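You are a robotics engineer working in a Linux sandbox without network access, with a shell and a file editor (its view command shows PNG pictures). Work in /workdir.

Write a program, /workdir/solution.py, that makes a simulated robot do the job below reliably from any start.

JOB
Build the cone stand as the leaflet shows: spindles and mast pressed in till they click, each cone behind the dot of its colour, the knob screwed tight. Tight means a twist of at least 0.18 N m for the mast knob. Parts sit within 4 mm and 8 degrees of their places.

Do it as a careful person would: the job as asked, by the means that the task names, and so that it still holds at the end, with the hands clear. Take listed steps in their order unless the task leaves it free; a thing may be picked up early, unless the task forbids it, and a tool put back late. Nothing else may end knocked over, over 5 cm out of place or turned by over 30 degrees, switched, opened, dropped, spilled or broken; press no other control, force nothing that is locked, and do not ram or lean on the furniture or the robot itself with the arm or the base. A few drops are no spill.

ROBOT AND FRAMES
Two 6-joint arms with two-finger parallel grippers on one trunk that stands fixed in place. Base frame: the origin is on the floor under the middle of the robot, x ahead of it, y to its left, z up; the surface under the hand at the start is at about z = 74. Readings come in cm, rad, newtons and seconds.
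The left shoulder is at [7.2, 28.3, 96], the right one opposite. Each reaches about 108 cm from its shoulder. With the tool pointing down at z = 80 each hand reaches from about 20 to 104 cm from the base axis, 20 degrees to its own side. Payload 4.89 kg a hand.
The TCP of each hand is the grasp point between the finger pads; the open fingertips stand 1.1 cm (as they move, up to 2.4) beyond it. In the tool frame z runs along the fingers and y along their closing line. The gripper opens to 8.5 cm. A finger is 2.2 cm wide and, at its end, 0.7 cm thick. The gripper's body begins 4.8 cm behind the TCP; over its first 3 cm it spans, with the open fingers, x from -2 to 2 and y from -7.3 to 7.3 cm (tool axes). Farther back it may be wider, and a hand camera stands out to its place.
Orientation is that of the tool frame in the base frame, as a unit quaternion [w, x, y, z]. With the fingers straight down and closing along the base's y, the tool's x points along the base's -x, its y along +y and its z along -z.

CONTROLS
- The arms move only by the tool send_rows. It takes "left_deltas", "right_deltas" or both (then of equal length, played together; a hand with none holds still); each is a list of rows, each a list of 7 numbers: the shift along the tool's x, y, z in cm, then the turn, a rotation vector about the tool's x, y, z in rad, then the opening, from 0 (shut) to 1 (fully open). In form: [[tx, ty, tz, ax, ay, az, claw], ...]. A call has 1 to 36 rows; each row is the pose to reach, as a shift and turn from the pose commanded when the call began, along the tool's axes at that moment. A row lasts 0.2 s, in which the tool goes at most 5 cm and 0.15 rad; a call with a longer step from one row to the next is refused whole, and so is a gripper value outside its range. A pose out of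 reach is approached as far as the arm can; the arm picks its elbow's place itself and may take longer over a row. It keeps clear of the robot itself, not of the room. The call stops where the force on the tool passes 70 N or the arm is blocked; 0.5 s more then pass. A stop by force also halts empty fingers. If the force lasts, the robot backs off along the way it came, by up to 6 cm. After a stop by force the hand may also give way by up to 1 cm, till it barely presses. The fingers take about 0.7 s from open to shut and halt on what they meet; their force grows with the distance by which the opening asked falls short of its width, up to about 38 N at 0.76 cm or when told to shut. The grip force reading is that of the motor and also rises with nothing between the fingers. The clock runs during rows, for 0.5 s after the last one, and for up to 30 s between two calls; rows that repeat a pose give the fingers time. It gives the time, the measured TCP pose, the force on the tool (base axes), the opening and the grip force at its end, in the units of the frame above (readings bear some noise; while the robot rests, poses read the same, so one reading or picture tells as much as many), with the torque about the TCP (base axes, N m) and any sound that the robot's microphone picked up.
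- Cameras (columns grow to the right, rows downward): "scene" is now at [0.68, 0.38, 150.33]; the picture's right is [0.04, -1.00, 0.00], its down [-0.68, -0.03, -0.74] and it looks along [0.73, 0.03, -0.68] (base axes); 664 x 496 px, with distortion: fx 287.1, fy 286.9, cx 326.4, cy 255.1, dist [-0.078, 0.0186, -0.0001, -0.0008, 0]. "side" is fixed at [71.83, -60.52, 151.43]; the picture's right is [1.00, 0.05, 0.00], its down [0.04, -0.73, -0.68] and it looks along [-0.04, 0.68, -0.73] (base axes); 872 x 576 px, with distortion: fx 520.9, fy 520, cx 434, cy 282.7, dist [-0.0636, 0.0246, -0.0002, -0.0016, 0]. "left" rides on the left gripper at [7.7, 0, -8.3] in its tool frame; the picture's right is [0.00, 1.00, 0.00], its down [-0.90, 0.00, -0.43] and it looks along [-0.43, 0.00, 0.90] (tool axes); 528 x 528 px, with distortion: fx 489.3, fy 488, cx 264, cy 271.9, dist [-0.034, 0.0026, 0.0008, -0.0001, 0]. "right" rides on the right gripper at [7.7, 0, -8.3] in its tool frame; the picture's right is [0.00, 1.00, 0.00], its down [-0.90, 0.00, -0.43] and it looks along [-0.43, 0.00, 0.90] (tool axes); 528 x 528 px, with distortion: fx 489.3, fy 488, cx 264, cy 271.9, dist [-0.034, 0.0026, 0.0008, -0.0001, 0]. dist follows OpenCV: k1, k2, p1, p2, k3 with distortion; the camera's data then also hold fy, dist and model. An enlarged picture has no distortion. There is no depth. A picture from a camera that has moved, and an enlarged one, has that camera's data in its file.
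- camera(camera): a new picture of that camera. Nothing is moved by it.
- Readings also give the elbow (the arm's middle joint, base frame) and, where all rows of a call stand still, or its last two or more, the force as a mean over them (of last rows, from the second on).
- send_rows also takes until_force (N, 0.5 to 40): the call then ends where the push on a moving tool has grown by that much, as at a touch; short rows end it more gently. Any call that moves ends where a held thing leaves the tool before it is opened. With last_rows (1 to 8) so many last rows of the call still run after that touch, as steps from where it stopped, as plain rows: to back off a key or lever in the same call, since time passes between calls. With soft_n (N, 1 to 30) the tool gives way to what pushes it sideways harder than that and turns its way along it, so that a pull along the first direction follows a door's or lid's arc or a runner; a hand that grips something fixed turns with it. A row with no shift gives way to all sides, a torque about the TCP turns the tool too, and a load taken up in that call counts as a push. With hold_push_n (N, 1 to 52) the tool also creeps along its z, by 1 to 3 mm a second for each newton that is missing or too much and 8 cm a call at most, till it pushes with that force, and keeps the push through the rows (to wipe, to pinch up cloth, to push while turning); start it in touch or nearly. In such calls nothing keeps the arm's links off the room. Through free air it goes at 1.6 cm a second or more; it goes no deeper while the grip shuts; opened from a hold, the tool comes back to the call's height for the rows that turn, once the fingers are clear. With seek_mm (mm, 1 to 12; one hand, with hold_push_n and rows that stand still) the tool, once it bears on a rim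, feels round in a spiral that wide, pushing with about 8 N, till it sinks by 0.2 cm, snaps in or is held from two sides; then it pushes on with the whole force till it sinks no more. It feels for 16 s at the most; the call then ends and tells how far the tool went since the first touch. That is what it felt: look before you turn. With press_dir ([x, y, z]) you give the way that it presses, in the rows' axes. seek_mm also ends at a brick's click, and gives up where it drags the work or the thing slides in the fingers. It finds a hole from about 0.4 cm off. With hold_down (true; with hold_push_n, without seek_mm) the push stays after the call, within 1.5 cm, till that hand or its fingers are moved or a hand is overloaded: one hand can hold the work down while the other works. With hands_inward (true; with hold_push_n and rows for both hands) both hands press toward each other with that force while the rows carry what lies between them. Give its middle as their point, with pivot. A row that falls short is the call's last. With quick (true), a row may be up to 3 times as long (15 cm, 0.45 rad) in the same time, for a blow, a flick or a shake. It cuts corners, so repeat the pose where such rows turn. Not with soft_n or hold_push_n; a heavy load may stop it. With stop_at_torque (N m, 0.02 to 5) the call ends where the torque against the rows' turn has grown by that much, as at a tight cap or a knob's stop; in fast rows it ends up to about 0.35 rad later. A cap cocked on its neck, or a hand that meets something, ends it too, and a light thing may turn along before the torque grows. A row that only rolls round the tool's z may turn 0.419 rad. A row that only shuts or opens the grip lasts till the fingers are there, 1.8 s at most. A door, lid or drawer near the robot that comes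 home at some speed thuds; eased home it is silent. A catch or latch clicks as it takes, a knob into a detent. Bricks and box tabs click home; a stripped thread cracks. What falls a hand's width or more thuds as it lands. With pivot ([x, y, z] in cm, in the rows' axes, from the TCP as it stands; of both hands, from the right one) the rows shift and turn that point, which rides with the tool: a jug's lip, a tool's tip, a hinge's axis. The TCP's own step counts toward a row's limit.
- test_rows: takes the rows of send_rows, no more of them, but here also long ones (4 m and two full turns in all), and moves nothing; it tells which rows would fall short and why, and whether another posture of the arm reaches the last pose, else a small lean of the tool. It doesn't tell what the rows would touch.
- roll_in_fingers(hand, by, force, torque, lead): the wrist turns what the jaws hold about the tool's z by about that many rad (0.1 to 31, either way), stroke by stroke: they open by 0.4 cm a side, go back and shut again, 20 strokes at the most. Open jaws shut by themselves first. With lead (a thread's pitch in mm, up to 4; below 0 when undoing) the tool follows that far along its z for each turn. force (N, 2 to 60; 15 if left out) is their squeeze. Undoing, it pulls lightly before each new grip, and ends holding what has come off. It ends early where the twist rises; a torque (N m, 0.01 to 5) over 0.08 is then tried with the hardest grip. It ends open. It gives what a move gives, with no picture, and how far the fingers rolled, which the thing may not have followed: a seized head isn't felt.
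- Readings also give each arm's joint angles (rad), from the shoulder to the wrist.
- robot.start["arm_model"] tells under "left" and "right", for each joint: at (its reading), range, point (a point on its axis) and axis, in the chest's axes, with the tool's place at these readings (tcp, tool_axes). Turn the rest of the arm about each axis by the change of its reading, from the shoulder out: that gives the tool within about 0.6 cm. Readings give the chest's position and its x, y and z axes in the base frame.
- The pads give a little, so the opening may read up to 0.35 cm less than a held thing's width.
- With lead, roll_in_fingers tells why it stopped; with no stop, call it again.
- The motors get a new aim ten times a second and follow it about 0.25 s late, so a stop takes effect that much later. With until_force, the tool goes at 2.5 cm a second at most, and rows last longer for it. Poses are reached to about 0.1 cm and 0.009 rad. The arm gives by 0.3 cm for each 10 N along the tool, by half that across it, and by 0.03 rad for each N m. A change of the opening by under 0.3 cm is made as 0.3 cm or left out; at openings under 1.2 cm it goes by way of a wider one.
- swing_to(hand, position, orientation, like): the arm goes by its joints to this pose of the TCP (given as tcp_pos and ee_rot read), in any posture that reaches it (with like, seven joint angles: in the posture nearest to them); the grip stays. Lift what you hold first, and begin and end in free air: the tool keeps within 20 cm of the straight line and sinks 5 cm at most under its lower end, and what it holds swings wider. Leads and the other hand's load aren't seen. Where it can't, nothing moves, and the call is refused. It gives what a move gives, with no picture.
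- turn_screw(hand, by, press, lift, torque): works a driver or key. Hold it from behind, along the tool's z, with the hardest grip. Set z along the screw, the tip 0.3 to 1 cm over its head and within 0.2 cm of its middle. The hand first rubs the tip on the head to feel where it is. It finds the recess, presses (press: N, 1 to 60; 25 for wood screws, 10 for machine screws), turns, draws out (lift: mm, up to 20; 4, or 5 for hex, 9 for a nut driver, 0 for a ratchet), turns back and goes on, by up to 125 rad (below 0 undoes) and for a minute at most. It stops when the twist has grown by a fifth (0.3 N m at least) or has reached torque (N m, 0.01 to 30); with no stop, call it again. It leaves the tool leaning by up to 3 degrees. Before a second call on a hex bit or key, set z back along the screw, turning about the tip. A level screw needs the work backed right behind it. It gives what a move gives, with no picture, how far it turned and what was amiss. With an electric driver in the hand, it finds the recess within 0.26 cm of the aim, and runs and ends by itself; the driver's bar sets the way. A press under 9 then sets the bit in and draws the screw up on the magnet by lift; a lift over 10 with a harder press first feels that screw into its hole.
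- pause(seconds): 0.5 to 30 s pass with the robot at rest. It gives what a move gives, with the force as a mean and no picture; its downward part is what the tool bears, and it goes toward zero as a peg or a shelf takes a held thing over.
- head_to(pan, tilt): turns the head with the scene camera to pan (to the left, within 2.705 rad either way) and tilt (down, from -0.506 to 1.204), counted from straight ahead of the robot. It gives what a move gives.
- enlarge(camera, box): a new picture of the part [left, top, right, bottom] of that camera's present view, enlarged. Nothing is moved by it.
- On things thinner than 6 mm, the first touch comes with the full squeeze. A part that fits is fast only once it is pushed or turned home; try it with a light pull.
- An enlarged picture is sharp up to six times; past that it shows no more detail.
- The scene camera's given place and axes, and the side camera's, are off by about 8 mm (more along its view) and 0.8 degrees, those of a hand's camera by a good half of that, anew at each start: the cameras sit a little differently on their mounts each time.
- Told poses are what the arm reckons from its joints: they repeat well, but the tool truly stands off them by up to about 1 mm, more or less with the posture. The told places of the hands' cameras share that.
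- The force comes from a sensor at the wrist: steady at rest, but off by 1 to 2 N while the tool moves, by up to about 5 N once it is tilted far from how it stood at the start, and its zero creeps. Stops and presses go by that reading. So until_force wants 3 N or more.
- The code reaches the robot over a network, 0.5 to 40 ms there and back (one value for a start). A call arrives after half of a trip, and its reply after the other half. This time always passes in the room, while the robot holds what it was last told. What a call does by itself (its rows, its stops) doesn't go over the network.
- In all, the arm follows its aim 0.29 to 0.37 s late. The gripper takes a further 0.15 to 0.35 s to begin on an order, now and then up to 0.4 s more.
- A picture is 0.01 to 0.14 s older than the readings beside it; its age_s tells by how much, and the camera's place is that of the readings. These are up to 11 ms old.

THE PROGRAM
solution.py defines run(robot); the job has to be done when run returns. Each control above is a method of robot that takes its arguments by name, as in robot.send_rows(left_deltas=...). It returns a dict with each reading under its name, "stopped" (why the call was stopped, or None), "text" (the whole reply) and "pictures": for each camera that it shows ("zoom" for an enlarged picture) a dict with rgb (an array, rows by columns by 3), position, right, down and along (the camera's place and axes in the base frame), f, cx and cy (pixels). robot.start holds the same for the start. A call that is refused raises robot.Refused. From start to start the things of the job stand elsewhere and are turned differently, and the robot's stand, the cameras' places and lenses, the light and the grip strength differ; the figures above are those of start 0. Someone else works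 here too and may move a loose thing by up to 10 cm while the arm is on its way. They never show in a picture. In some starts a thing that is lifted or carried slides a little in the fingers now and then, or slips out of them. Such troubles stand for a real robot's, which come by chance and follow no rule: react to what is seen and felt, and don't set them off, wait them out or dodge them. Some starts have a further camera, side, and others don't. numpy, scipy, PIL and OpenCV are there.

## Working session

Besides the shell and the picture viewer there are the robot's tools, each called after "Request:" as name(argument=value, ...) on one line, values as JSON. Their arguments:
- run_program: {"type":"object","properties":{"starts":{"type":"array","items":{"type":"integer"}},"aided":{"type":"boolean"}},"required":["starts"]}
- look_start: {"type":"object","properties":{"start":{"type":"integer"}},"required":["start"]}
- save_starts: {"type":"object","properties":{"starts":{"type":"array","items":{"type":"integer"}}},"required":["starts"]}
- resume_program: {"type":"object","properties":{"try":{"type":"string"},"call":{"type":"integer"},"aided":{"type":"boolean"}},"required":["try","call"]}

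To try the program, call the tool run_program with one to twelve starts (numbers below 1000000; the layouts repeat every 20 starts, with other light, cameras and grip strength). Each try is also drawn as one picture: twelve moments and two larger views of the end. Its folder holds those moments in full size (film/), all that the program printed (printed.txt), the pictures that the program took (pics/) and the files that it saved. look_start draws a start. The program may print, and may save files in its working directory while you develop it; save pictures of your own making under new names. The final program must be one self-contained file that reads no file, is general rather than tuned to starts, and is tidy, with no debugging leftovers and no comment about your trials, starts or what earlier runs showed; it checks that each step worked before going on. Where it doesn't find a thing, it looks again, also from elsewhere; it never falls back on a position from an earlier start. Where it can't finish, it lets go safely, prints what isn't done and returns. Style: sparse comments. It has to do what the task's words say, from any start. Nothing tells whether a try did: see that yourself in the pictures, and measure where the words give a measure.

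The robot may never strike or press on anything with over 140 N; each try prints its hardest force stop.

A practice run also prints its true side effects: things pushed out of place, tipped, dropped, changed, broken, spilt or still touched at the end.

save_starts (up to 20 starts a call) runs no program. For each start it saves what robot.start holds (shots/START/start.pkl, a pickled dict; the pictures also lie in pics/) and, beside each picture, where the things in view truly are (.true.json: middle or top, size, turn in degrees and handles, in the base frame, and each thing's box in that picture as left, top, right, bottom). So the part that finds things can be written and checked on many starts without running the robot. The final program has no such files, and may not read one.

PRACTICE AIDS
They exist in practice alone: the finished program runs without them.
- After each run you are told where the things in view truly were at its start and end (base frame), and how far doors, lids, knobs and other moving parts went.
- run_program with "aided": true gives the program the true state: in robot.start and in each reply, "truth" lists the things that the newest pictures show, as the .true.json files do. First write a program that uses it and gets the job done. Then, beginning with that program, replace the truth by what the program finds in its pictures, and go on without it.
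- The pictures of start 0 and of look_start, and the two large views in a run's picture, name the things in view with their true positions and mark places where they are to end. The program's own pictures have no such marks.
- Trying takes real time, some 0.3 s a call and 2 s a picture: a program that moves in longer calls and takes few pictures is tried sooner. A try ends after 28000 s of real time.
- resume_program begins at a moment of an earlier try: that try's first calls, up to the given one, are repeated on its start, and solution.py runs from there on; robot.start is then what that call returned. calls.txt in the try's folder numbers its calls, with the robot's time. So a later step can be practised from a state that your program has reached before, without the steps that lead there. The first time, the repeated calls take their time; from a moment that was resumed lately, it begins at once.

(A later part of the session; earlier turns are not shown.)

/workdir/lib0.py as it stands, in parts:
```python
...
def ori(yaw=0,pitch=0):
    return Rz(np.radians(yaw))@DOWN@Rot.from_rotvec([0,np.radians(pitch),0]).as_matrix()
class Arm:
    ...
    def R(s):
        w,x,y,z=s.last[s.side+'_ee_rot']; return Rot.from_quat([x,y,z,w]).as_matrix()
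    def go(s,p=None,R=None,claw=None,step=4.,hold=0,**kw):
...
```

View /workdir/v/a.png

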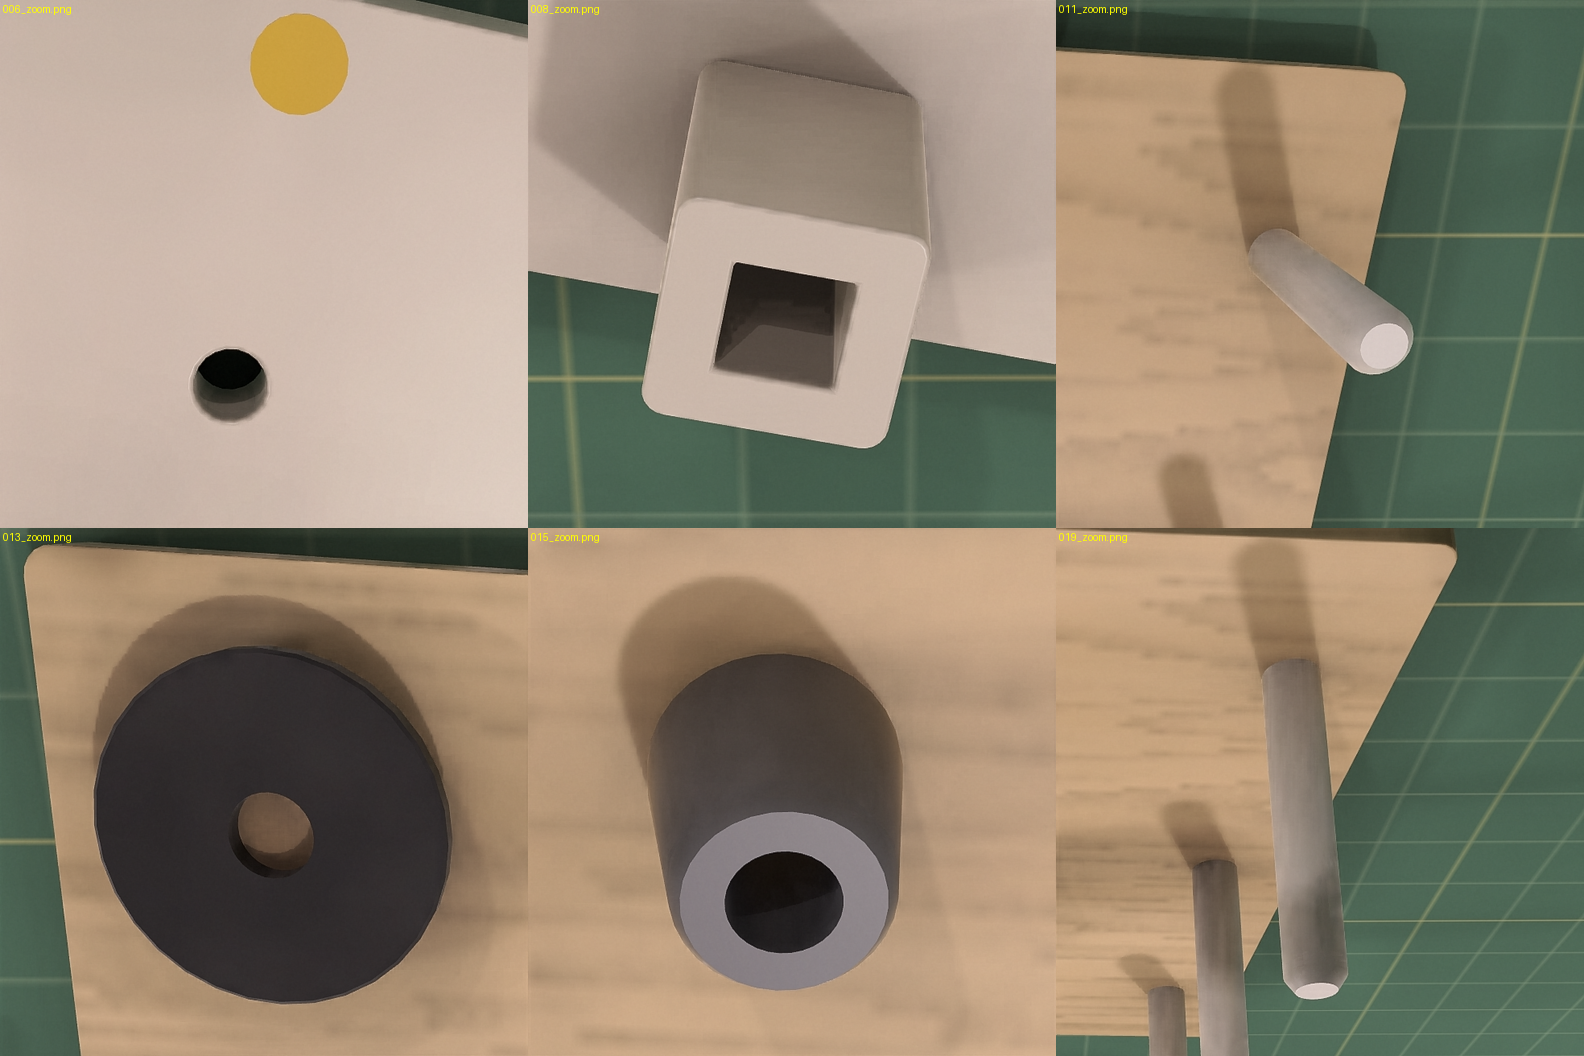

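View /workdir/v/b.png

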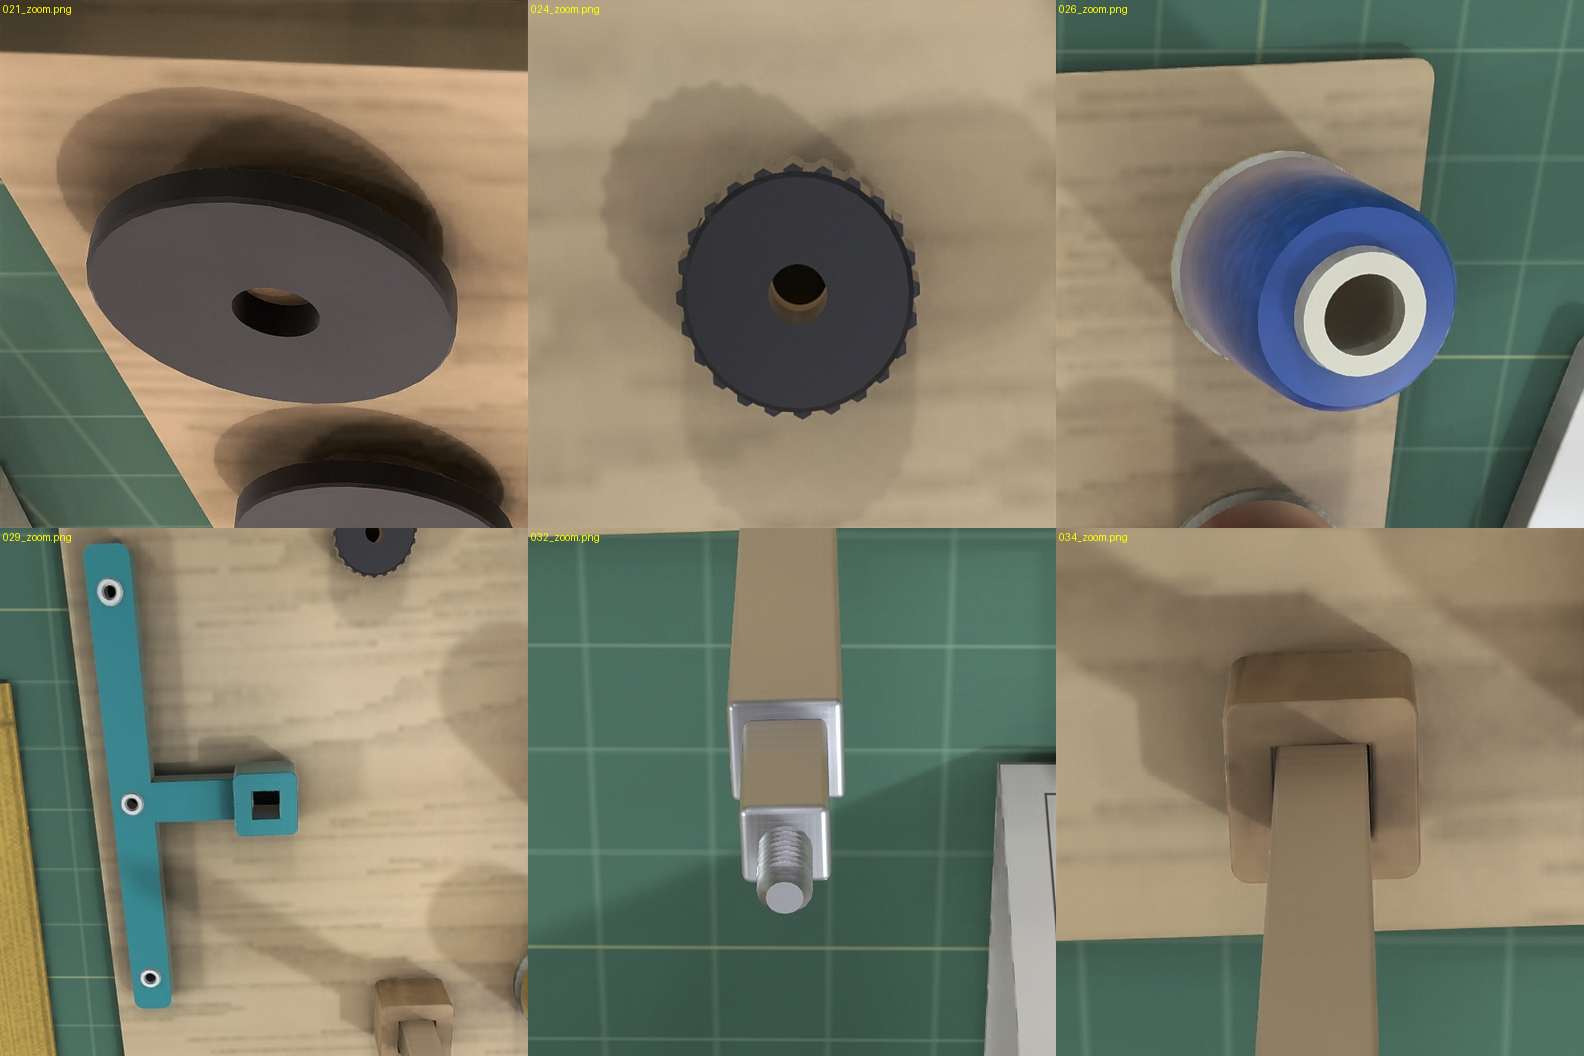

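```bash
cd /workdir; python3 -c "
import pickle,numpy as np
from scipy.spatial.transform import Rotation as Rot
np.set_printoptions(precision=3,suppress=True,linewidth=200)
for i in range(20):
    s=pickle.load(open(f'shots/{i}/start.pkl','rb'))
    o=''
    for h in ('left','right'):
        c=s['pictures'][h]; w,x,y,z=s[h+'_ee_rot']; R=Rot.from_quat([x,y,z,w]).as_matrix()
        o+=f\"{c['rgb'].shape[:2]} f{c['f']} {c['cx']} {c['cy']} {R.T@(c['position']-s[h+'_tcp_pos'])} {R.T@c['along']} | \"
    c=s['pictures']['scene']
    print(i,o,c['rgb'].shape[:2],c['f'],s['pictures']['left'].get('dist'))
print(s['pictures']['left'].keys())
ims=[]
from PIL import Image
W=Image.new('RGB',(320*5,320*4))
for i in range(20):
    s=pickle.load(open(f'shots/{i}/start.pkl','rb'))
    W.paste(Image.fromarray(s['pictures']['left' if i%2==0 or i==11 else 'right']['rgb']).resize((320,320),Image.LANCZOS),((i%5)*320,(i//5)*320))
W.save('v/a.png')
"
```

```text
0 (528, 528) f489.3 264.0 271.9 [ 7.63 -0.09 -8.27] [-0.431 -0.002  0.903] | (528, 528) f489.3 264.0 271.9 [ 7.644 -0.07  -8.255] [-0.431 -0.002  0.902] |  (496, 664) 287.1 [-0.034  0.003  0.001 -0.     0.   ]
1 (528, 528) f489.3 264.0 271.9 [ 7.584 -0.12  -8.255] [-0.43   0.     0.903] | (528, 528) f489.3 264.0 271.9 [ 7.65 -0.09 -8.22] [-0.431  0.     0.902] |  (496, 664) 311.0 [-0.034  0.003  0.001 -0.     0.   ]
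2 (528, 528) f489.3 264.0 271.9 [ 7.68  0.08 -8.22] [-0.431 -0.002  0.902] | (528, 528) f489.3 264.0 271.9 [ 7.673  0.073 -8.276] [-0.43  -0.001  0.903] |  (496, 664) 281.3 [-0.034  0.003  0.001 -0.     0.   ]
3 (528, 528) f489.3 264.0 271.9 [ 7.57  0.11 -8.22] [-0.43   0.     0.903] | (528, 528) f489.3 264.0 271.9 [ 7.63  0.06 -8.23] [-0.431  0.     0.902] |  (496, 664) 285.1 [-0.034  0.003  0.001 -0.     0.   ]
4 (528, 528) f489.3 264.0 271.9 [ 7.593 -0.081 -8.25 ] [-0.429  0.     0.903] | (528, 528) f489.3 264.0 271.9 [ 7.63 -0.05 -8.25] [-0.43  -0.001  0.903] |  (496, 664) 297.8 [-0.034  0.003  0.001 -0.     0.   ]
5 (528, 528) f489.3 264.0 271.9 [ 7.767 -0.016 -8.254] [-0.43   0.     0.903] | (528, 528) f489.3 264.0 271.9 [ 7.76  0.   -8.26] [-0.43   0.001  0.903] |  (496, 664) 313.7 [-0.034  0.003  0.001 -0.     0.   ]
6 (528, 528) f489.3 264.0 271.9 [ 7.71   0.121 -8.25 ] [-0.431 -0.     0.903] | (528, 528) f489.3 264.0 271.9 [ 7.7   0.1  -8.24] [-0.43   0.001  0.903] |  (496, 664) 304.2 [-0.034  0.003  0.001 -0.     0.   ]
7 (528, 528) f489.3 264.0 271.9 [ 7.68   0.093 -8.26 ] [-0.431  0.001  0.903] | (528, 528) f489.3 264.0 271.9 [ 7.683  0.06  -8.265] [-0.43   0.     0.903] |  (496, 664) 278.3 [-0.034  0.003  0.001 -0.     0.   ]
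8 (528, 528) f489.3 264.0 271.9 [ 7.6  -0.07 -8.24] [-0.43   0.     0.902] | (528, 528) f489.3 264.0 271.9 [ 7.6  -0.03 -8.26] [-0.43   0.     0.903] |  (496, 664) 308.5 [-0.034  0.003  0.001 -0.     0.   ]
9 (528, 528) f489.3 264.0 271.9 [ 7.76  0.05 -8.28] [-0.43   0.001  0.903] | (528, 528) f489.3 264.0 271.9 [ 7.73  0.06 -8.26] [-0.43   0.002  0.903] |  (496, 664) 366.2 [-0.034  0.003  0.001 -0.     0.   ]
10 (528, 528) f489.3 264.0 271.9 [ 7.73 -0.18 -8.24] [-0.43  -0.002  0.903] | (528, 528) f489.3 264.0 271.9 [ 7.683 -0.085 -8.235] [-0.429 -0.002  0.904] |  (496, 664) 316.6 [-0.034  0.003  0.001 -0.     0.   ]
11 (528, 528) f489.3 264.0 271.9 [ 7.76  0.12 -8.26] [-0.431  0.001  0.903] | (528, 528) f489.3 264.0 271.9 [ 7.73  0.08 -8.24] [-0.43   0.001  0.903] |  (496, 664) 366.4 [-0.034  0.003  0.001 -0.     0.   ]
12 (528, 528) f489.3 264.0 271.9 [ 7.59   0.125 -8.24 ] [-0.43  -0.001  0.903] | (528, 528) f489.3 264.0 271.9 [ 7.64  0.07 -8.26] [-0.43  -0.001  0.903] |  (496, 664) 309.9 [-0.034  0.003  0.001 -0.     0.   ]
13 (528, 528) f489.3 264.0 271.9 [ 7.78  0.04 -8.25] [-0.432 -0.001  0.902] | (528, 528) f489.3 264.0 271.9 [ 7.76   0.037 -8.28 ] [-0.432 -0.002  0.902] |  (496, 664) 287.1 [-0.034  0.003  0.001 -0.     0.   ]
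14 (528, 528) f489.3 264.0 271.9 [ 7.76   0.116 -8.3  ] [-0.429  0.     0.903] | (528, 528) f489.3 264.0 271.9 [ 7.68  0.08 -8.29] [-0.43   0.001  0.903] |  (496, 664) 334.4 [-0.034  0.003  0.001 -0.     0.   ]
15 (528, 528) f489.3 264.0 271.9 [ 7.74 -0.07 -8.25] [-0.428 -0.001  0.904] | (528, 528) f489.3 264.0 271.9 [ 7.74 -0.06 -8.25] [-0.429  0.     0.903] |  (496, 664) 330.3 [-0.034  0.003  0.001 -0.     0.   ]
16 (528, 528) f489.3 264.0 271.9 [ 7.56  0.02 -8.26] [-0.431  0.001  0.902] | (528, 528) f489.3 264.0 271.9 [ 7.6   0.   -8.24] [-0.43   0.001  0.903] |  (496, 664) 308.4 [-0.034  0.003  0.001 -0.     0.   ]
17 (528, 528) f489.3 264.0 271.9 [ 7.67  0.14 -8.25] [-0.43  -0.002  0.903] | (528, 528) f489.3 264.0 271.9 [ 7.674  0.055 -8.265] [-0.43  -0.001  0.903] |  (496, 664) 308.9 [-0.034  0.003  0.001 -0.     0.   ]
18 (528, 528) f489.3 264.0 271.9 [ 7.67 -0.06 -8.26] [-0.431 -0.002  0.902] | (528, 528) f489.3 264.0 271.9 [ 7.683 -0.095 -8.265] [-0.43  -0.001  0.903] |  (496, 664) 304.7 [-0.034  0.003  0.001 -0.     0.   ]
19 (528, 528) f489.3 264.0 271.9 [ 7.56  0.05 -8.28] [-0.431 -0.001  0.902] | (528, 528) f489.3 264.0 271.9 [ 7.593  0.047 -8.275] [-0.43   0.     0.903] |  (496, 664) 286.3 [-0.034  0.003  0.001 -0.     0.   ]
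dict_keys(['position', 'right', 'down', 'along', 'f', 'cx', 'cy', 'fy', 'dist', 'model', 'age_s', 'rgb'])
```

View /workdir/v/a.png

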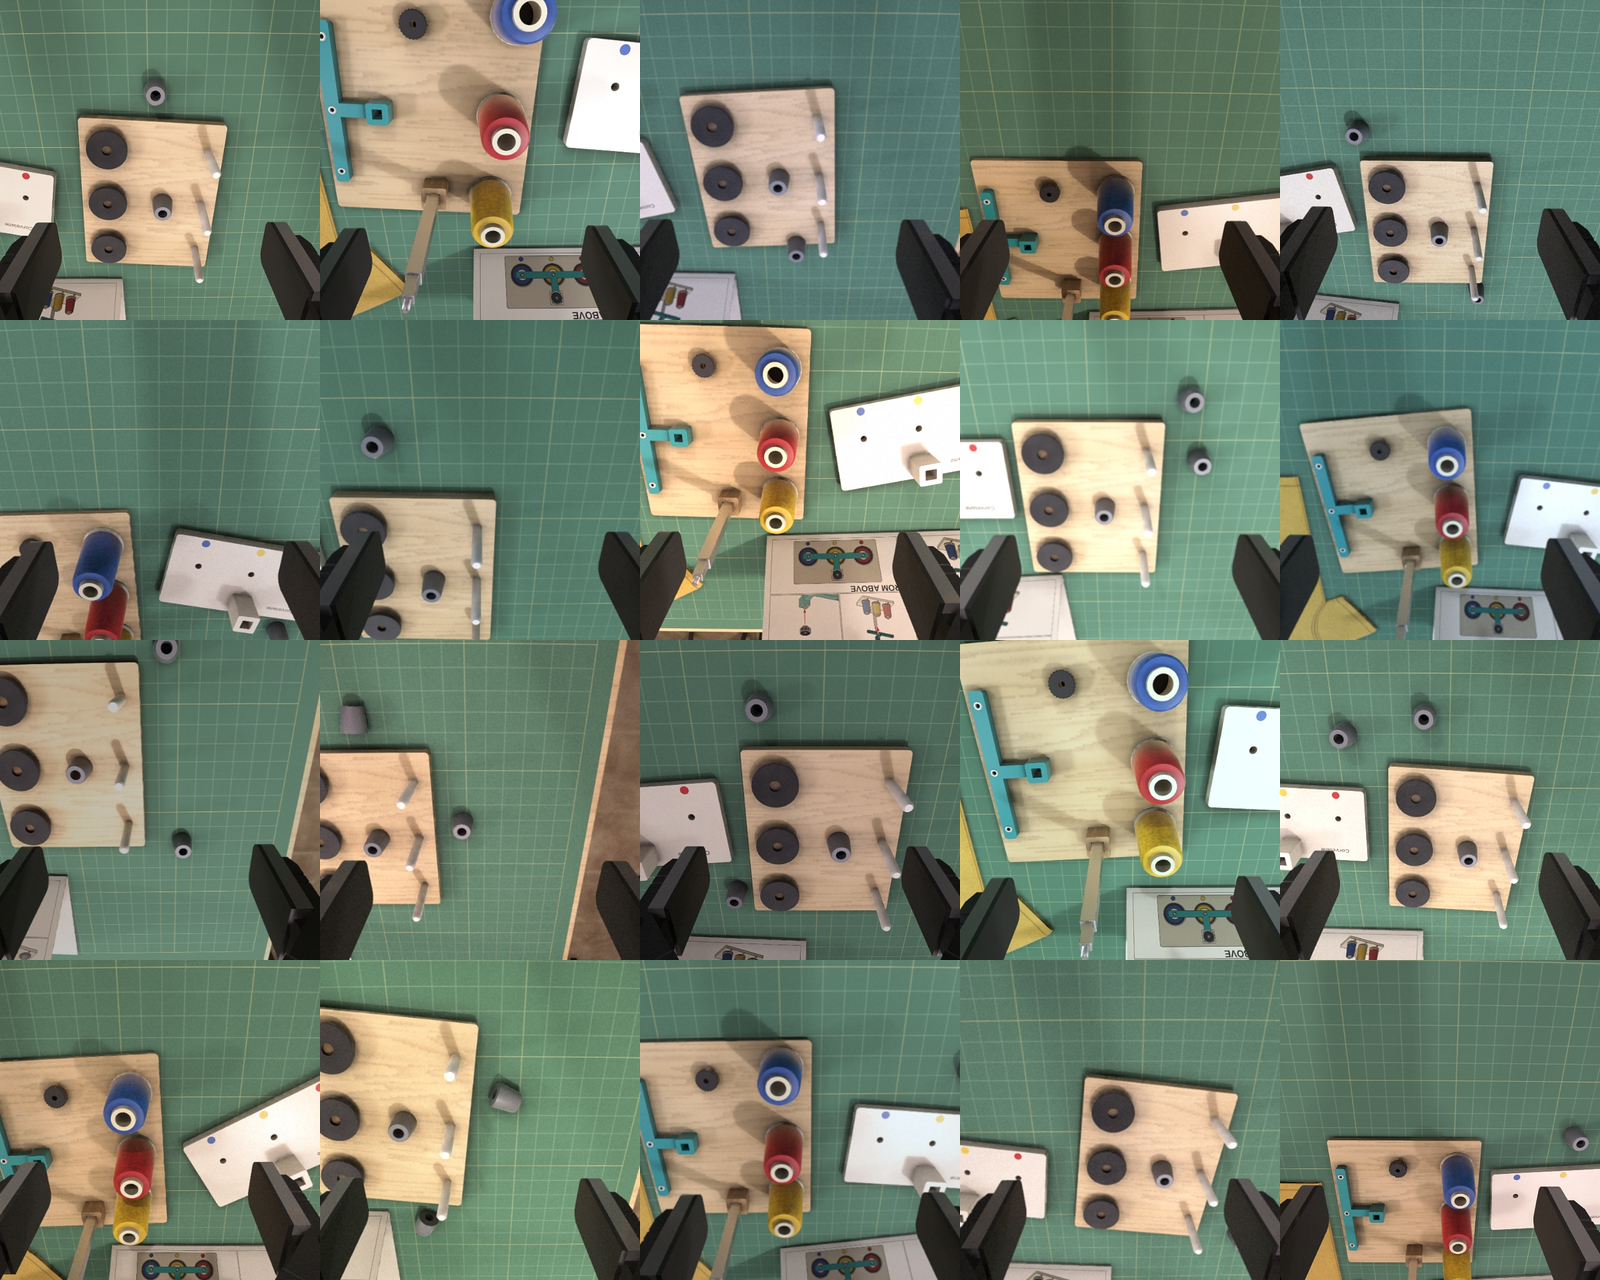

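```bash
cd /workdir; cat lib0.py > solution.py; cat >> solution.py <<'E'
def run(robot):
    L=Arm(robot,'left'); R=Arm(robot,'right')
    T={t['name']:t for t in robot.start['truth']}
    b=np.array(T['cone stand base']['centre']); b[2]=75.6
    rec=[]
    for A,B,sg in ((L,R,1),(R,L,-1)):
        B.go([50,-40*sg,108],ori())
        for yaw,pitch,h,dx in ((0,0,30,2),(0,0,18,-1),(90*sg,0,24,0),(-90*sg,0,24,0),(0,25,24,0),(0,-20,24,0)):
            Rm=ori(yaw,pitch)
            cam_along=Rm@np.array([-.4305,0,.9026]); off=Rm@np.array([7.67,0,-8.26])
            p=b-cam_along*(h+8)-off
            A.go(p,Rm,claw=1,hold=2)
            r=robot.camera(camera=A.side)
            rec.append((A.side,dict(A.last),r))
        A.go([55,35*sg,108],ori())
    print(r.keys(), r['text'])
    pickle.dump((robot.start,rec),open('rec.pkl','wb'))
E
```

```text
(no output)
```

Request:
run_program(starts=[0,7], aided=true)

```text
start 0: the program ran to its end; ended at 46 s after 28 calls; force stops 0; side effects: none; picture: runs/004_start0/film.png
truly, at the start (base frame, cm): cone stand base middle [78.7, 5.8, 76.8], turned -102.0 degrees; felt pad middle [70.6, 26.5, 76.8], turned -93.0 degrees; cone holder middle [63.3, 33.1, 75.5], turned 1.0 degrees; felt pad middle [79.1, 26.0, 76.8], turned -93.0 degrees; cone holder middle [79.6, 34.0, 77.2], turned -93.0 degrees; felt pad middle [87.6, 25.5, 76.8], turned -93.0 degrees; cone holder middle [92.4, 0.5, 75.5], turned 61.0 degrees; embroidery cone middle [77.5, -12.7, 79.0], turned -88.0 degrees; embroidery cone middle [86.3, -12.3, 79.0], turned -88.0 degrees; embroidery cone middle [68.7, -13.0, 79.0], turned -88.0 degrees; thread guide middle [78.1, -28.3, 75.9], turned 2.0 degrees; spindle middle [71.5,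 40.3, 78.6], turned -93.0 degrees; spindle middle [80.0, 39.8, 78.6], turned -93.0 degrees; spindle middle [88.4, 39.3, 78.6], turned -93.0 degrees; square mast middle [87.8, -19.6, 83.8], turned -88.0 degrees; mast knob middle [68.9, -22.3, 75.6], turned -88.0 degrees
truly, at the end (base frame, cm): cone stand base middle [78.7, 5.8, 76.8], turned -102.0 degrees; felt pad middle [70.6, 26.5, 76.8], turned -93.0 degrees; cone holder middle [63.3, 33.1, 75.5], turned 1.0 degrees; felt pad middle [79.1, 26.0, 76.8], turned -93.0 degrees; cone holder middle [79.6, 34.0, 77.2], turned -93.0 degrees; felt pad middle [87.6, 25.5, 76.8], turned -93.0 degrees; cone holder middle [92.4, 0.5, 75.5], turned 61.0 degrees; embroidery cone middle [77.5, -12.7, 79.0], turned -88.0 degrees; embroidery cone middle [86.3, -12.3, 79.0], turned -88.0 degrees; embroidery cone middle [68.7, -13.0, 79.0], turned -88.0 degrees; thread guide middle [78.1, -28.3, 75.9], turned 2.0 degrees; spindle middle [71.5, 40.3, 78.6], turned -93.0 degrees; spindle middle [80.0, 39.8, 78.6], turned -93.0 degrees; spindle middle [88.4, 39.3, 78.6], turned -93.0 degrees; square mast middle [87.8, -19.6, 83.8], turned -88.0 degrees; mast knob middle [68.9, -22.3, 75.6], turned -88.0 degrees
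right go [ 50. -40. 108.] -> [ 49.98 -40.02 107.99] aerr [0.004 0.004 0.   ] F [-0.1, 0.2, 0.1] w 8.52 None [] 1.7s t 2.0
left go [ 70.01   5.8  101.64] -> [ 69.95   5.82 101.66] aerr [0. 0. 0.] F [-0.8, 0.0, 0.3] w 8.52 None [] 2.7s t 4.6
left go [75.18  5.8  90.81] -> [75.19  5.82 90.78] aerr [0. 0. 0.] F [-0.8, 0.1, 0.5] w 8.52 None [] 2.2s t 6.6
left go [78.7  -0.31 96.22] -> [78.73 -0.37 96.26] aerr [ 0.0014  0.0042 -0.0028] F [-0.4, 0.6, 0.0] w 8.52 None [] 3.4s t 10.1
left go [78.7  11.91 96.22] -> [78.72 11.96 96.15] aerr [-0.0028  0.0085  0.0057] F [0.2, -0.1, 0.0] w 8.52 None [] 5.5s t 15.8
left go [81.88  5.8  96.87] -> [80.37  8.41 96.5 ] aerr [ 0.1414  0.1527 -0.6472] F [-0.2, 0.7, 0.5] w 8.52 None [] 2.4s t 18.1
left go [65.91  5.8  92.89] -> [65.96  5.77 92.91] aerr [0.0063 0.0006 0.0009] F [-0.2, -1.1, 0.5] w 8.52 None [] 2.6s t 20.8
left go [ 55.  35. 108.] -> [ 54.97  35.01 107.97] aerr [-0.004  0.002  0.004] F [-0.1, -0.2, 0.8] w 8.52 None [] 2.5s t 23.3
left go [ 50.  40. 108.] -> [ 50.02  40.02 108.01] aerr [-0.004  0.002 -0.006] F [-0.3, -0.3, 0.6] w 8.52 None [] 1.8s t 24.4
right go [ 70.01   5.8  101.64] -> [ 70.01   5.82 101.43] aerr [-0.006 -0.002  0.   ] F [0.2, -0.5, -0.2] w 8.52 None [] 4.1s t 28.1
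right go [75.18  5.8  90.81] -> [75.15  5.83 90.76] aerr [ 0.002 -0.004  0.   ] F [-0.2, -0.4, 0.6] w 8.52 None [] 1.8s t 29.8
right go [78.7  11.91 96.22] -> [78.04 10.88 95.39] aerr [ 0.0085 -0.0028  0.2466] F [-0.1, -0.2, 0.1] w 8.52 None [] 3.0s t 32.8
right go [78.7  -0.31 96.22] -> [78.7  -0.35 96.19] aerr [ 0.0057 -0.      0.    ] F [-0.2, 0.0, 0.2] w 8.52 None [] 5.1s t 38.1
right go [81.88  5.8  96.87] -> [79.53  1.35 96.38] aerr [-0.2439  0.2503  1.1199] F [0.0, -0.5, 0.6] w 8.52 None [] 1.8s t 39.6
right go [65.91  5.8  92.89] -> [65.87  5.79 92.87] aerr [-0.0066  0.0029 -0.0029] F [-0.7, -0.9, -0.2] w 8.52 None [] 2.4s t 42.6
right go [ 55. -35. 108.] -> [ 55.14 -35.05 107.86] aerr [0.006 0.002 0.008] F [0.0, -0.1, -0.1] w 8.52 None [] 2.7s t 45.7
dict_keys(['stopped', 'text', 'taken', 'truth', 'pictures']) taken

start 7: the program ran to its end; ended at 47 s after 28 calls; force stops 0; side effects: none; picture: runs/004_start7/film.png
truly, at the start (base frame, cm): cone stand base middle [69.8, -2.7, 76.8], turned -78.0 degrees; felt pad middle [58.3, 16.9, 76.8], turned -92.0 degrees; cone holder middle [64.2, 37.8, 75.5], turned 90.0 degrees; felt pad middle [66.8, 16.6, 76.8], turned -92.0 degrees; cone holder middle [67.0, 24.6, 77.2], turned -92.0 degrees; felt pad middle [75.3, 16.3, 76.8], turned -92.0 degrees; cone holder middle [50.3, 19.6, 75.5], turned 48.0 degrees; embroidery cone middle [69.9, -21.8, 79.0], turned -92.0 degrees; embroidery cone middle [78.7, -22.1, 79.0], turned -92.0 degrees; embroidery cone middle [61.1, -21.6, 79.0], turned -92.0 degrees; thread guide middle [69.5, -37.5, 75.9], turned -2.0 degrees; spindle middle [58.7, 30.6, 78.6], turned -92.0 degrees; spindle middle [67.2, 30.4, 78.6], turned -92.0 degrees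; spindle middle [75.7, 30.1, 78.6], turned -92.0 degrees; square mast middle [79.7, -29.4, 83.8], turned -92.0 degrees; mast knob middle [60.7, -30.9, 75.6], turned -92.0 degrees
truly, at the end (base frame, cm): cone stand base middle [69.8, -2.7, 76.8], turned -78.0 degrees; felt pad middle [58.3, 16.9, 76.8], turned -92.0 degrees; cone holder middle [64.2, 37.8, 75.5], turned 90.0 degrees; felt pad middle [66.8, 16.6, 76.8], turned -92.0 degrees; cone holder middle [67.0, 24.6, 77.2], turned -92.0 degrees; felt pad middle [75.3, 16.3, 76.8], turned -92.0 degrees; cone holder middle [50.3, 19.6, 75.5], turned 48.0 degrees; embroidery cone middle [69.9, -21.8, 79.0], turned -92.0 degrees; embroidery cone middle [78.7, -22.1, 79.0], turned -92.0 degrees; embroidery cone middle [61.1, -21.6, 79.0], turned -92.0 degrees; thread guide middle [69.5, -37.5, 75.9], turned -2.0 degrees; spindle middle [58.7, 30.6, 78.6], turned -92.0 degrees; spindle middle [67.2, 30.4, 78.6], turned -92.0 degrees; spindle middle [75.7, 30.1, 78.6], turned -92.0 degrees; square mast middle [79.7, -29.4, 83.8], turned -92.0 degrees; mast knob middle [60.7, -30.9, 75.6], turned -92.0 degrees
right go [ 50. -40. 108.] -> [ 49.95 -40.   108.  ] aerr [0.002 0.006 0.   ] F [0.1, 0.1, 0.4] w 8.53 None [] 1.8s t 2.1
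left go [ 61.11  -2.7  101.64] -> [ 61.08  -2.69 101.61] aerr [0. 0. 0.] F [0.4, -0.1, -0.2] w 8.53 None [] 2.5s t 4.7
left go [66.28 -2.7  90.81] -> [66.29 -2.67 90.8 ] aerr [0. 0. 0.] F [0.5, 0.2, 0.1] w 8.53 None [] 1.5s t 6.3
left go [69.8  -8.81 96.22] -> [69.83 -8.85 96.21] aerr [ 0.0042  0.0042 -0.0028] F [0.1, -0.2, -0.6] w 8.53 None [] 3.7s t 9.8
left go [69.8   3.41 96.22] -> [69.75  3.43 96.21] aerr [0.0099 0.0071 0.0028] F [-0.1, -0.4, -0.3] w 8.53 None [] 5.2s t 15.4
left go [72.98 -2.7  96.87] -> [72.36 -1.65 96.65] aerr [ 0.0556  0.0547 -0.2506] F [-1.3, -1.0, -1.5] w 8.53 None [] 3.0s t 18.3
left go [57.01 -2.7  92.89] -> [56.97 -2.69 92.93] aerr [0.0027 0.0026 0.0036] F [0.7, 0.5, 0.3] w 8.53 None [] 2.5s t 20.8
left go [ 55.  35. 108.] -> [ 55.12  35.   107.99] aerr [-0.004 -0.004 -0.006] F [0.1, -0.7, -0.5] w 8.53 None [] 3.4s t 23.8
left go [ 50.  40. 108.] -> [ 49.99  39.92 108.03] aerr [0.006 0.006 0.004] F [0.6, -0.4, -0.2] w 8.53 None [] 1.3s t 24.8
right go [ 61.11  -2.7  101.64] -> [ 61.14  -2.66 101.46] aerr [-0.006 -0.006  0.   ] F [-0.4, -0.1, -0.1] w 8.53 None [] 3.2s t 27.8
right go [66.28 -2.7  90.81] -> [66.27 -2.74 90.81] aerr [ 0.004 -0.004  0.   ] F [-0.1, -0.1, 0.5] w 8.53 None [] 1.8s t 29.4
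right go [69.8   3.41 96.22] -> [69.74  3.44 96.28] aerr [ 0.0014 -0.0014  0.0014] F [0.0, -0.6, -0.5] w 8.53 None [] 3.4s t 32.9
right go [69.8  -8.81 96.22] -> [69.85 -8.84 96.24] aerr [-0.0014 -0.0014 -0.0028] F [0.1, -0.4, -0.7] w 8.53 None [] 5.7s t 38.5
right go [72.98 -2.7  96.87] -> [72.93 -2.63 96.9 ] aerr [-0.0024  0.0007  0.0015] F [-1.3, 0.7, 0.3] w 8.53 None [] 4.1s t 42.0
right go [57.01 -2.7  92.89] -> [57.   -2.71 92.89] aerr [ 0.0013  0.0006 -0.0043] F [0.3, -1.9, -0.2] w 8.53 None [] 1.8s t 44.3
right go [ 55. -35. 108.] -> [ 55.09 -35.02 107.99] aerr [0.006 0.004 0.002] F [-0.5, -0.4, -0.4] w 8.53 None [] 2.1s t 46.7
dict_keys(['stopped', 'text', 'taken', 'truth', 'pictures']) taken
```

```bash
cd /workdir; python3 -c "
import pickle,numpy as np
from scipy.spatial.transform import Rotation as Rot
np.set_printoptions(precision=3,suppress=True,linewidth=200)
for d in ('runs/004_start0','runs/004_start7'):
  s,rec=pickle.load(open(d+'/rec.pkl','rb'))
  for k,(h,last,r) in enumerate(rec):
    c=r['pictures'][h]; w,x,y,z=last[h+'_ee_rot']; R=Rot.from_quat([x,y,z,w]).as_matrix()
    print(h,R.T@(c['position']-last[h+'_tcp_pos']),R.T@c['along'],R.T@c['right'],c['age_s'],last[h+'_joint angles'],last['chest position'])
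s,rec=pickle.load(open('runs/004_start0/rec.pkl','rb'))
print(rec[4][1]['text']); print(rec[8][1]['text'][-700:]); print([k for k in rec[8][1]])
"; ls runs/004_start0
```

```text
left [ 7.61 -0.12 -8.26] [-0.431 -0.002  0.902] [-0.002  1.     0.001] 0.05 [0.332, 0.585, 0.0, 1.129, 1.714, 1.571, 0.332] [0.01, -0.01, 95.99]
left [ 7.62 -0.11 -8.26] [-0.431 -0.002  0.902] [-0.002  1.     0.002] 0.028 [0.309, 0.766, 0.0, 1.105, 1.873, 1.571, 0.309] [0.01, -0.0, 95.99]
left [ 7.785 -0.06  -8.223] [-0.428 -0.001  0.904] [-0.003  1.    -0.   ] 0.031 [0.368, 0.927, 0.0, 0.668, 1.593, 1.573, 1.936] [0.01, -0.0, 95.99]
left [ 7.58   0.06  -8.255] [-0.432  0.001  0.902] [-0.001  1.    -0.002] 0.024 [0.218, 0.747, 0.0, 0.998, 1.747, 1.562, -1.347] [0.01, -0.0, 95.99]
left [ 7.542 -0.028 -8.287] [-0.431 -0.001  0.902] [-0.002  1.     0.   ] 0.033 [0.264, 1.194, 0.0, 0.098, 1.03, 1.587, -0.401] [0.0, -0.0, 95.99]
left [ 7.654 -0.101 -8.231] [-0.43  -0.002  0.903] [-0.     1.     0.002] 0.037 [0.4, 0.473, 0.0, 1.672, 2.468, 1.71, 0.38] [0.01, -0.0, 95.99]
right [ 7.676 -0.069 -8.234] [-0.431 -0.002  0.902] [-0.003  1.     0.   ] 0.045 [0.475, 0.773, 0.0, 0.819, 1.587, 1.574, 0.475] [0.01, -0.0, 95.99]
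right [ 7.673 -0.063 -8.24 ] [-0.431 -0.002  0.902] [-0.002  1.     0.001] 0.024 [0.443, 0.939, 0.0, 0.787, 1.724, 1.567, 0.445] [0.01, -0.0, 95.99]
right [ 7.623  0.038 -8.227] [-0.432 -0.001  0.902] [-0.002  1.     0.   ] 0.039 [0.483, 1.232, 0.0, 0.098, 1.339, 1.571, 1.808] [0.02, -0.0, 95.99]
right [ 7.74  -0.033 -8.26 ] [-0.429 -0.002  0.903] [-0.002  1.     0.001] 0.034 [0.36, 0.913, 0.0, 0.696, 1.604, 1.569, -1.211] [0.01, -0.0, 95.99]
right [ 7.74  -0.046 -8.246] [-0.43  -0.002  0.903] [-0.003  1.     0.001] 0.047 [0.38, 1.223, 0.0, 0.058, 1.154, 1.592, -0.761] [0.01, -0.0, 95.99]
right [ 7.669 -0.067 -8.239] [-0.432 -0.001  0.902] [-0.001  1.     0.001] 0.036 [0.559, 0.62, 0.0, 1.428, 2.347, 1.759, 0.532] [0.01, -0.0, 95.99]
left [ 7.69  0.08 -8.25] [-0.43  -0.001  0.903] [-0.001  1.     0.   ] 0.036 [0.492, 0.52, 0.0, 1.234, 1.752, 1.571, 0.49] [-0.01, -0.03, 96.0]
left [ 7.68  0.1  -8.27] [-0.43  -0.001  0.903] [-0.001  1.     0.   ] 0.037 [0.457, 0.693, 0.0, 1.236, 1.929, 1.571, 0.457] [-0.01, -0.02, 96.0]
left [ 7.575  0.034 -8.272] [-0.43  -0.002  0.903] [-0.001  1.     0.002] 0.042 [0.508, 0.838, 0.0, 0.834, 1.667, 1.573, 2.075] [-0.01, -0.02, 96.0]
left [ 7.772 -0.007 -8.246] [-0.429 -0.001  0.903] [0.001 1.    0.002] 0.019 [0.363, 0.634, 0.0, 1.196, 1.838, 1.567, -1.204] [-0.01, -0.02, 96.0]
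left [ 7.704  0.11  -8.248] [-0.43  -0.     0.903] [0.001 1.    0.001] 0.049 [0.384, 1.227, 0.0, 0.023, 0.881, 1.477, 0.106] [-0.01, -0.02, 96.0]
left [ 7.716  0.09  -8.263] [-0.43   0.     0.903] [-0.001  1.    -0.001] 0.041 [0.592, 0.442, 0.0, 1.716, 2.45, 1.766, 0.565] [-0.02, -0.02, 96.0]
right [ 7.71   0.05  -8.254] [-0.43   0.     0.903] [-0.001  1.    -0.001] 0.046 [0.421, 0.447, 0.0, 1.346, 1.784, 1.574, 0.421] [-0.01, -0.01, 96.0]
right [ 7.703  0.073 -8.249] [-0.431  0.     0.902] [-0.001  1.    -0.001] 0.047 [0.389, 0.62, 0.0, 1.358, 1.977, 1.566, 0.389] [-0.0, -0.02, 96.0]
right [ 7.732  0.003 -8.239] [-0.43   0.     0.903] [-0.001  1.    -0.001] 0.042 [0.447, 0.735, 0.0, 1.018, 1.754, 1.571, 2.016] [-0.01, -0.02, 96.0]
right [ 7.612 -0.003 -8.259] [-0.431 -0.     0.902] [-0.001  1.     0.   ] 0.039 [0.293, 0.576, 0.0, 1.286, 1.862, 1.573, -1.276] [-0.01, -0.02, 96.0]
right [ 7.678  0.052 -8.273] [-0.431  0.001  0.903] [-0.001  1.    -0.001] 0.033 [0.318, 1.108, 0.0, 0.258, 0.949, 1.44, 0.288] [-0.01, -0.02, 96.0]
right [ 7.726  0.067 -8.267] [-0.43  -0.002  0.903] [-0.     1.     0.002] 0.045 [0.511, 0.367, 0.0, 1.833, 2.508, 1.74, 0.489] [-0.02, -0.02, 96.0]
t: 18.1
left_tcp_pos: [80.37, 8.41, 96.5]
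left_ee_rot: [-0.131, 0.325, 0.937, -0.001]
left_wrist_force: [-0.2, 0.7, 0.5]
left_torque: [-0.12, -0.02, 0.04]
left_gripper_width: 8.52
left_grasp_force: 0.1
left_joint angles: [0.264, 1.194, 0.0, 0.098, 1.03, 1.587, -0.401]
left_elbow: [43.99, 31.01, 111.59]
left hand out of reach, approached as far as the arm can: row 8 (row 8: joint 3 at its end (1 is at the shoulder); short by 0.7 cm and 0.14 rad)
right_tcp_pos: [49.99, -39.98, 107.99]
right_ee_rot: [0.001, 0.0, 1.0, 0.0]
right_wrist_force: [-0.1, 0.3, 0.2]
right_torque: [-0.04, -0.03, 0.0]
right_gripper_width: 8.52
right_grasp_force: 0.1
right_joint angles: [-0.264, -0.162, 0.0, 1.881, 1.721, 1.571, -0.264]
right_elbow: [-0.39, -39.51, 137.9]
left joints allow a turn about the tool's z of: [2.618, -3.316]
chest position: [0.0, -0.0, 95.99]
chest axes: [[1.0, 0.0, 0.0001], [0.0, 1.0, 0.0], [-0.0001, 0.0, 1.0]]
head pan, tilt: [0.042, 0.745]
1, -0.269]
left_elbow: [-0.32, 39.61, 138.02]
right_tcp_pos: [78.04, 10.88, 95.39]
right_ee_rot: [0.002, 0.615, 0.789, 0.004]
right_wrist_force: [-0.1, -0.2, 0.1]
right_torque: [0.03, -0.02, 0.02]
right_gripper_width: 8.52
right_grasp_force: 0.2
right_joint angles: [0.483, 1.232, 0.0, 0.098, 1.339, 1.571, 1.808]
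right_elbow: [41.2, -22.8, 110.11]
right hand out of reach, approached as far as the arm can: row 11 (row 11: joint 3 at its end (1 is at the shoulder); short by 0.8 cm and 0.122 rad)
right joints allow a turn about the tool's z of: [1.222, -4.712]
chest position: [0.02, -0.0, 95.99]
chest axes: [[1.0, 0.0, -0.0001], [0.0, 1.0, 0.0], [0.0001, 0.0, 1.0]]
head pan, tilt: [0.042, 0.745]
['stopped', 'text', 't', 'left_tcp_pos', 'left_ee_rot', 'left_wrist_force', 'left_torque', 'left_gripper_width', 'left_grasp_force', 'left_joint angles', 'left_elbow', 'right_tcp_pos', 'right_ee_rot', 'right_wrist_force', 'right_torque', 'right_gripper_width', 'right_grasp_force', 'right_joint angles', 'right_elbow', 'right hand out of reach, approached as far as the arm can', "right joints allow a turn about the tool's z of", 'chest position', 'chest axes', 'head pan, tilt', 'truth', 'pictures']
calls.txt
film
film.png
pics
printed.txt
rec.pkl
solution.py
```

```bash
cd /workdir; cat > /tmp/reach.py <<'E'
import pickle,json,numpy as np
from scipy.spatial.transform import Rotation as Rot
np.set_printoptions(precision=2,suppress=True,linewidth=200)
class K:
    def __init__(s,start,side):
        m=start['arm_model'][side]; P=np.array(m['point'])+start['chest position']; A=np.array(m['axis'])
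        s.mount=P[0]; n=A[1]; flat=lambda v:v-n*(v@n)
        s.span=np.linalg.norm(flat(P[3]-P[1])),np.linalg.norm(flat(P[4]-P[3]))
        s.side=(P[5]-P[0])@n
        z=np.array(m['tool_axes'])[:,2]; tcp=np.array(m['tcp'])+start['chest position']
        s.tool=(tcp-P[5])@z; s.ahead=(tcp-P[5])@np.cross(n,[0,0,1])
    def elbow(s,p,z):
        w=p-s.tool*z-s.mount; a=np.arctan2(w[1],w[0])-np.arcsin(s.side/np.hypot(*w[:2]))
        n=np.array([-np.sin(a),np.cos(a),0]); f=np.cross(z,n); f/=np.linalg.norm(f)
        d=np.linalg.norm(w-s.side*n-s.ahead*f); return sum(s.span)-d, np.arccos(np.clip((d*d-s.span[0]**2-s.span[1]**2)/(2*s.span[0]*s.span[1]),-1,1))
s,rec=pickle.load(open('runs/004_start0/rec.pkl','rb'))
k={h:K(s,h) for h in ('left','right')}
print(k['left'].__dict__,k['right'].__dict__)
for h,last,r in rec:
    w,x,y,z=last[h+'_ee_rot']; R=Rot.from_quat([x,y,z,w]).as_matrix()
    print(np.array(k[h].elbow(np.array(last[h+'_tcp_pos']),R[:,2])),last[h+'_joint angles'][3],end='; ')
print()
for i in range(20):
    T=json.load(open(f'shots/{i}/pics/000_scene.true.json'))['things']
    b=[t for t in T if 'base' in t['name']][0]; a=np.radians(b['yaw']); ex=np.array([np.cos(a),np.sin(a),0]); ey=np.array([-ex[1],ex[0],0]); c=np.array(b['centre'])
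    def m(h,p,z): return k[h].elbow(np.array([p[0],p[1],z]),np.array([0,0,-1.]))[0]
    hs=[c+ex*u-1.6*ey for u in (-7,0,7)]
    f=lambda n,h,z:np.array([m(h,t['centre'],z) for t in T if n in t['name']])
    print(i,'L holes %.1f'%min(m('left',p,90) for p in hs),'R holes %.1f'%min(m('right',p,93) for p in hs),'top L %.1f R %.1f'%(m('left',c+3.6*ey,98),m('right',c+3.6*ey,98)),'mastR %.1f'%f('mast','right',94)[0],'knobL %.1f'%f('knob','left',78)[0],'holder L',f('holder','left',78),'R',f('holder','right',78),'padL %.1f spL %.1f'%(f('pad','left',80).min(),f('spindle','left',86).min()))
E
python3 /tmp/reach.py
```

```text
{'mount': array([ 6.01, 42.  , 95.99]), 'span': (np.float64(42.504608104497414), np.float64(39.20477503787881)), 'side': np.float64(-13.401913999999998), 'tool': np.float64(24.209823999999994), 'ahead': np.float64(9.998332)} {'mount': array([  6.01, -42.  ,  95.99]), 'span': (np.float64(42.50332786147611), np.float64(39.202797756766635)), 'side': np.float64(13.392630999999998), 'tool': np.float64(24.163003000000007), 'ahead': np.float64(10.051456000000005)}
[12.67  1.13] 1.129; [12.15  1.11] 1.105; [4.54 0.67] 0.668; [9.94 1.  ] 0.998; [0.12 0.11] 0.098; [26.91  1.67] 1.672; [6.76 0.82] 0.819; [6.28 0.79] 0.787; [0.17 0.13] 0.098; [4.95 0.7 ] 0.696; [0.08 0.09] 0.058; [19.94  1.43] 1.428; 
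0 L holes 8.8 R holes -1.1 top L 3.5 R -1.0 mastR 4.8 knobL 2.5 holder L [34.89 18.6  -3.42] R [ -1.97 -13.38  -3.81] padL 9.1 spL 9.0
1 L holes 10.5 R holes 12.7 top L 7.5 R 11.3 mastR 15.0 knobL 0.9 holder L [23.23 26.93 17.47] R [ 29.04   1.71 -16.75] padL 16.0 spL 18.6
2 L holes 0.3 R holes 12.3 top L 0.1 R 7.6 mastR 12.0 knobL -6.5 holder L [11.4  22.48 21.88] R [-9.45  1.38 23.52] padL 11.2 spL 14.9
3 L holes 5.3 R holes 12.0 top L 4.1 R 8.5 mastR 10.5 knobL -2.6 holder L [34.57 21.88  5.1 ] R [ 13.01  -3.77 -15.55] padL 11.3 spL 13.3
4 L holes 8.1 R holes 12.2 top L 7.2 R 8.5 mastR 13.3 knobL 0.7 holder L [33.76 22.47  8.51] R [ 17.9   -2.63 -18.98] padL 11.7 spL 14.0
5 L holes -1.8 R holes 10.1 top L -5.2 R 8.3 mastR 5.1 knobL -14.8 holder L [-3.99 14.76 -3.01] R [  2.79   0.62 -14.02] padL 3.9 spL 6.7
6 L holes 2.6 R holes 6.4 top L 0.1 R 3.7 mastR 7.2 knobL -5.5 holder L [ 2.19 16.13 33.11] R [-3.84 -6.17 11.41] padL 5.5 spL 7.8
7 L holes 8.4 R holes 13.5 top L 7.6 R 9.7 mastR 14.4 knobL 1.3 holder L [34.51 29.35 43.41] R [-6.31  2.21 16.79] padL 18.5 spL 20.6
8 L holes 12.9 R holes 20.1 top L 11.2 R 17.9 mastR 22.8 knobL 0.3 holder L [46.94 28.6  38.96] R [7.56 7.07 1.27] padL 17.3 spL 20.7
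9 L holes 13.8 R holes 7.2 top L 9.8 R 6.5 mastR 15.2 knobL 5.1 holder L [37.32 28.54 44.47] R [-7.79 -2.81 13.82] padL 18.0 spL 19.5
10 L holes 18.0 R holes 12.9 top L 12.8 R 13.9 mastR 20.8 knobL 8.5 holder L [49.09 33.52 22.07] R [ -1.23   0.44 -18.19] padL 22.9 spL 24.4
11 L holes 7.3 R holes 5.2 top L 4.5 R 2.9 mastR 6.3 knobL -0.3 holder L [32.97 16.61 19.54] R [  0.73 -11.33 -18.74] padL 6.4 spL 7.7
12 L holes 4.8 R holes 19.6 top L 4.0 R 16.0 mastR 17.5 knobL -4.6 holder L [33.83 23.96  8.6 ] R [27.17  7.95  8.76] padL 12.5 spL 16.6
13 L holes 15.8 R holes 5.7 top L 11.9 R 4.9 mastR 11.9 knobL 9.0 holder L [39.56 26.76 15.14] R [ -7.93  -7.28 -25.46] padL 16.5 spL 17.5
14 L holes 5.8 R holes 12.3 top L 3.3 R 10.1 mastR 13.1 knobL -2.5 holder L [27.24 19.36 35.21] R [23.38 -0.94 17.55] padL 8.7 spL 10.8
15 L holes 14.1 R holes 11.1 top L 14.8 R 5.9 mastR 12.4 knobL 8.4 holder L [14.18 29.33 44.87] R [-22.17  -6.65   6.74] padL 19.3 spL 19.8
16 L holes 13.9 R holes 14.5 top L 12.6 R 11.7 mastR 22.1 knobL 8.8 holder L [16.23 32.95 37.71] R [-11.2    1.56  -6.81] padL 22.7 spL 23.5
17 L holes 6.3 R holes 7.9 top L 3.0 R 6.3 mastR 11.8 knobL -2.1 holder L [ 6.03 22.71 22.21] R [-14.57  -2.27  21.42] padL 11.8 spL 14.5
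18 L holes 14.0 R holes 9.7 top L 10.0 R 9.2 mastR 13.8 knobL 3.8 holder L [17.69 30.97 24.58] R [-21.75  -1.83 -17.38] padL 21.1 spL 21.2
19 L holes 5.2 R holes 6.2 top L 3.0 R 3.5 mastR 4.9 knobL -2.0 holder L [20.36 21.12 28.  ] R [20.65 -6.82 -2.55] padL 10.1 spL 13.0
```

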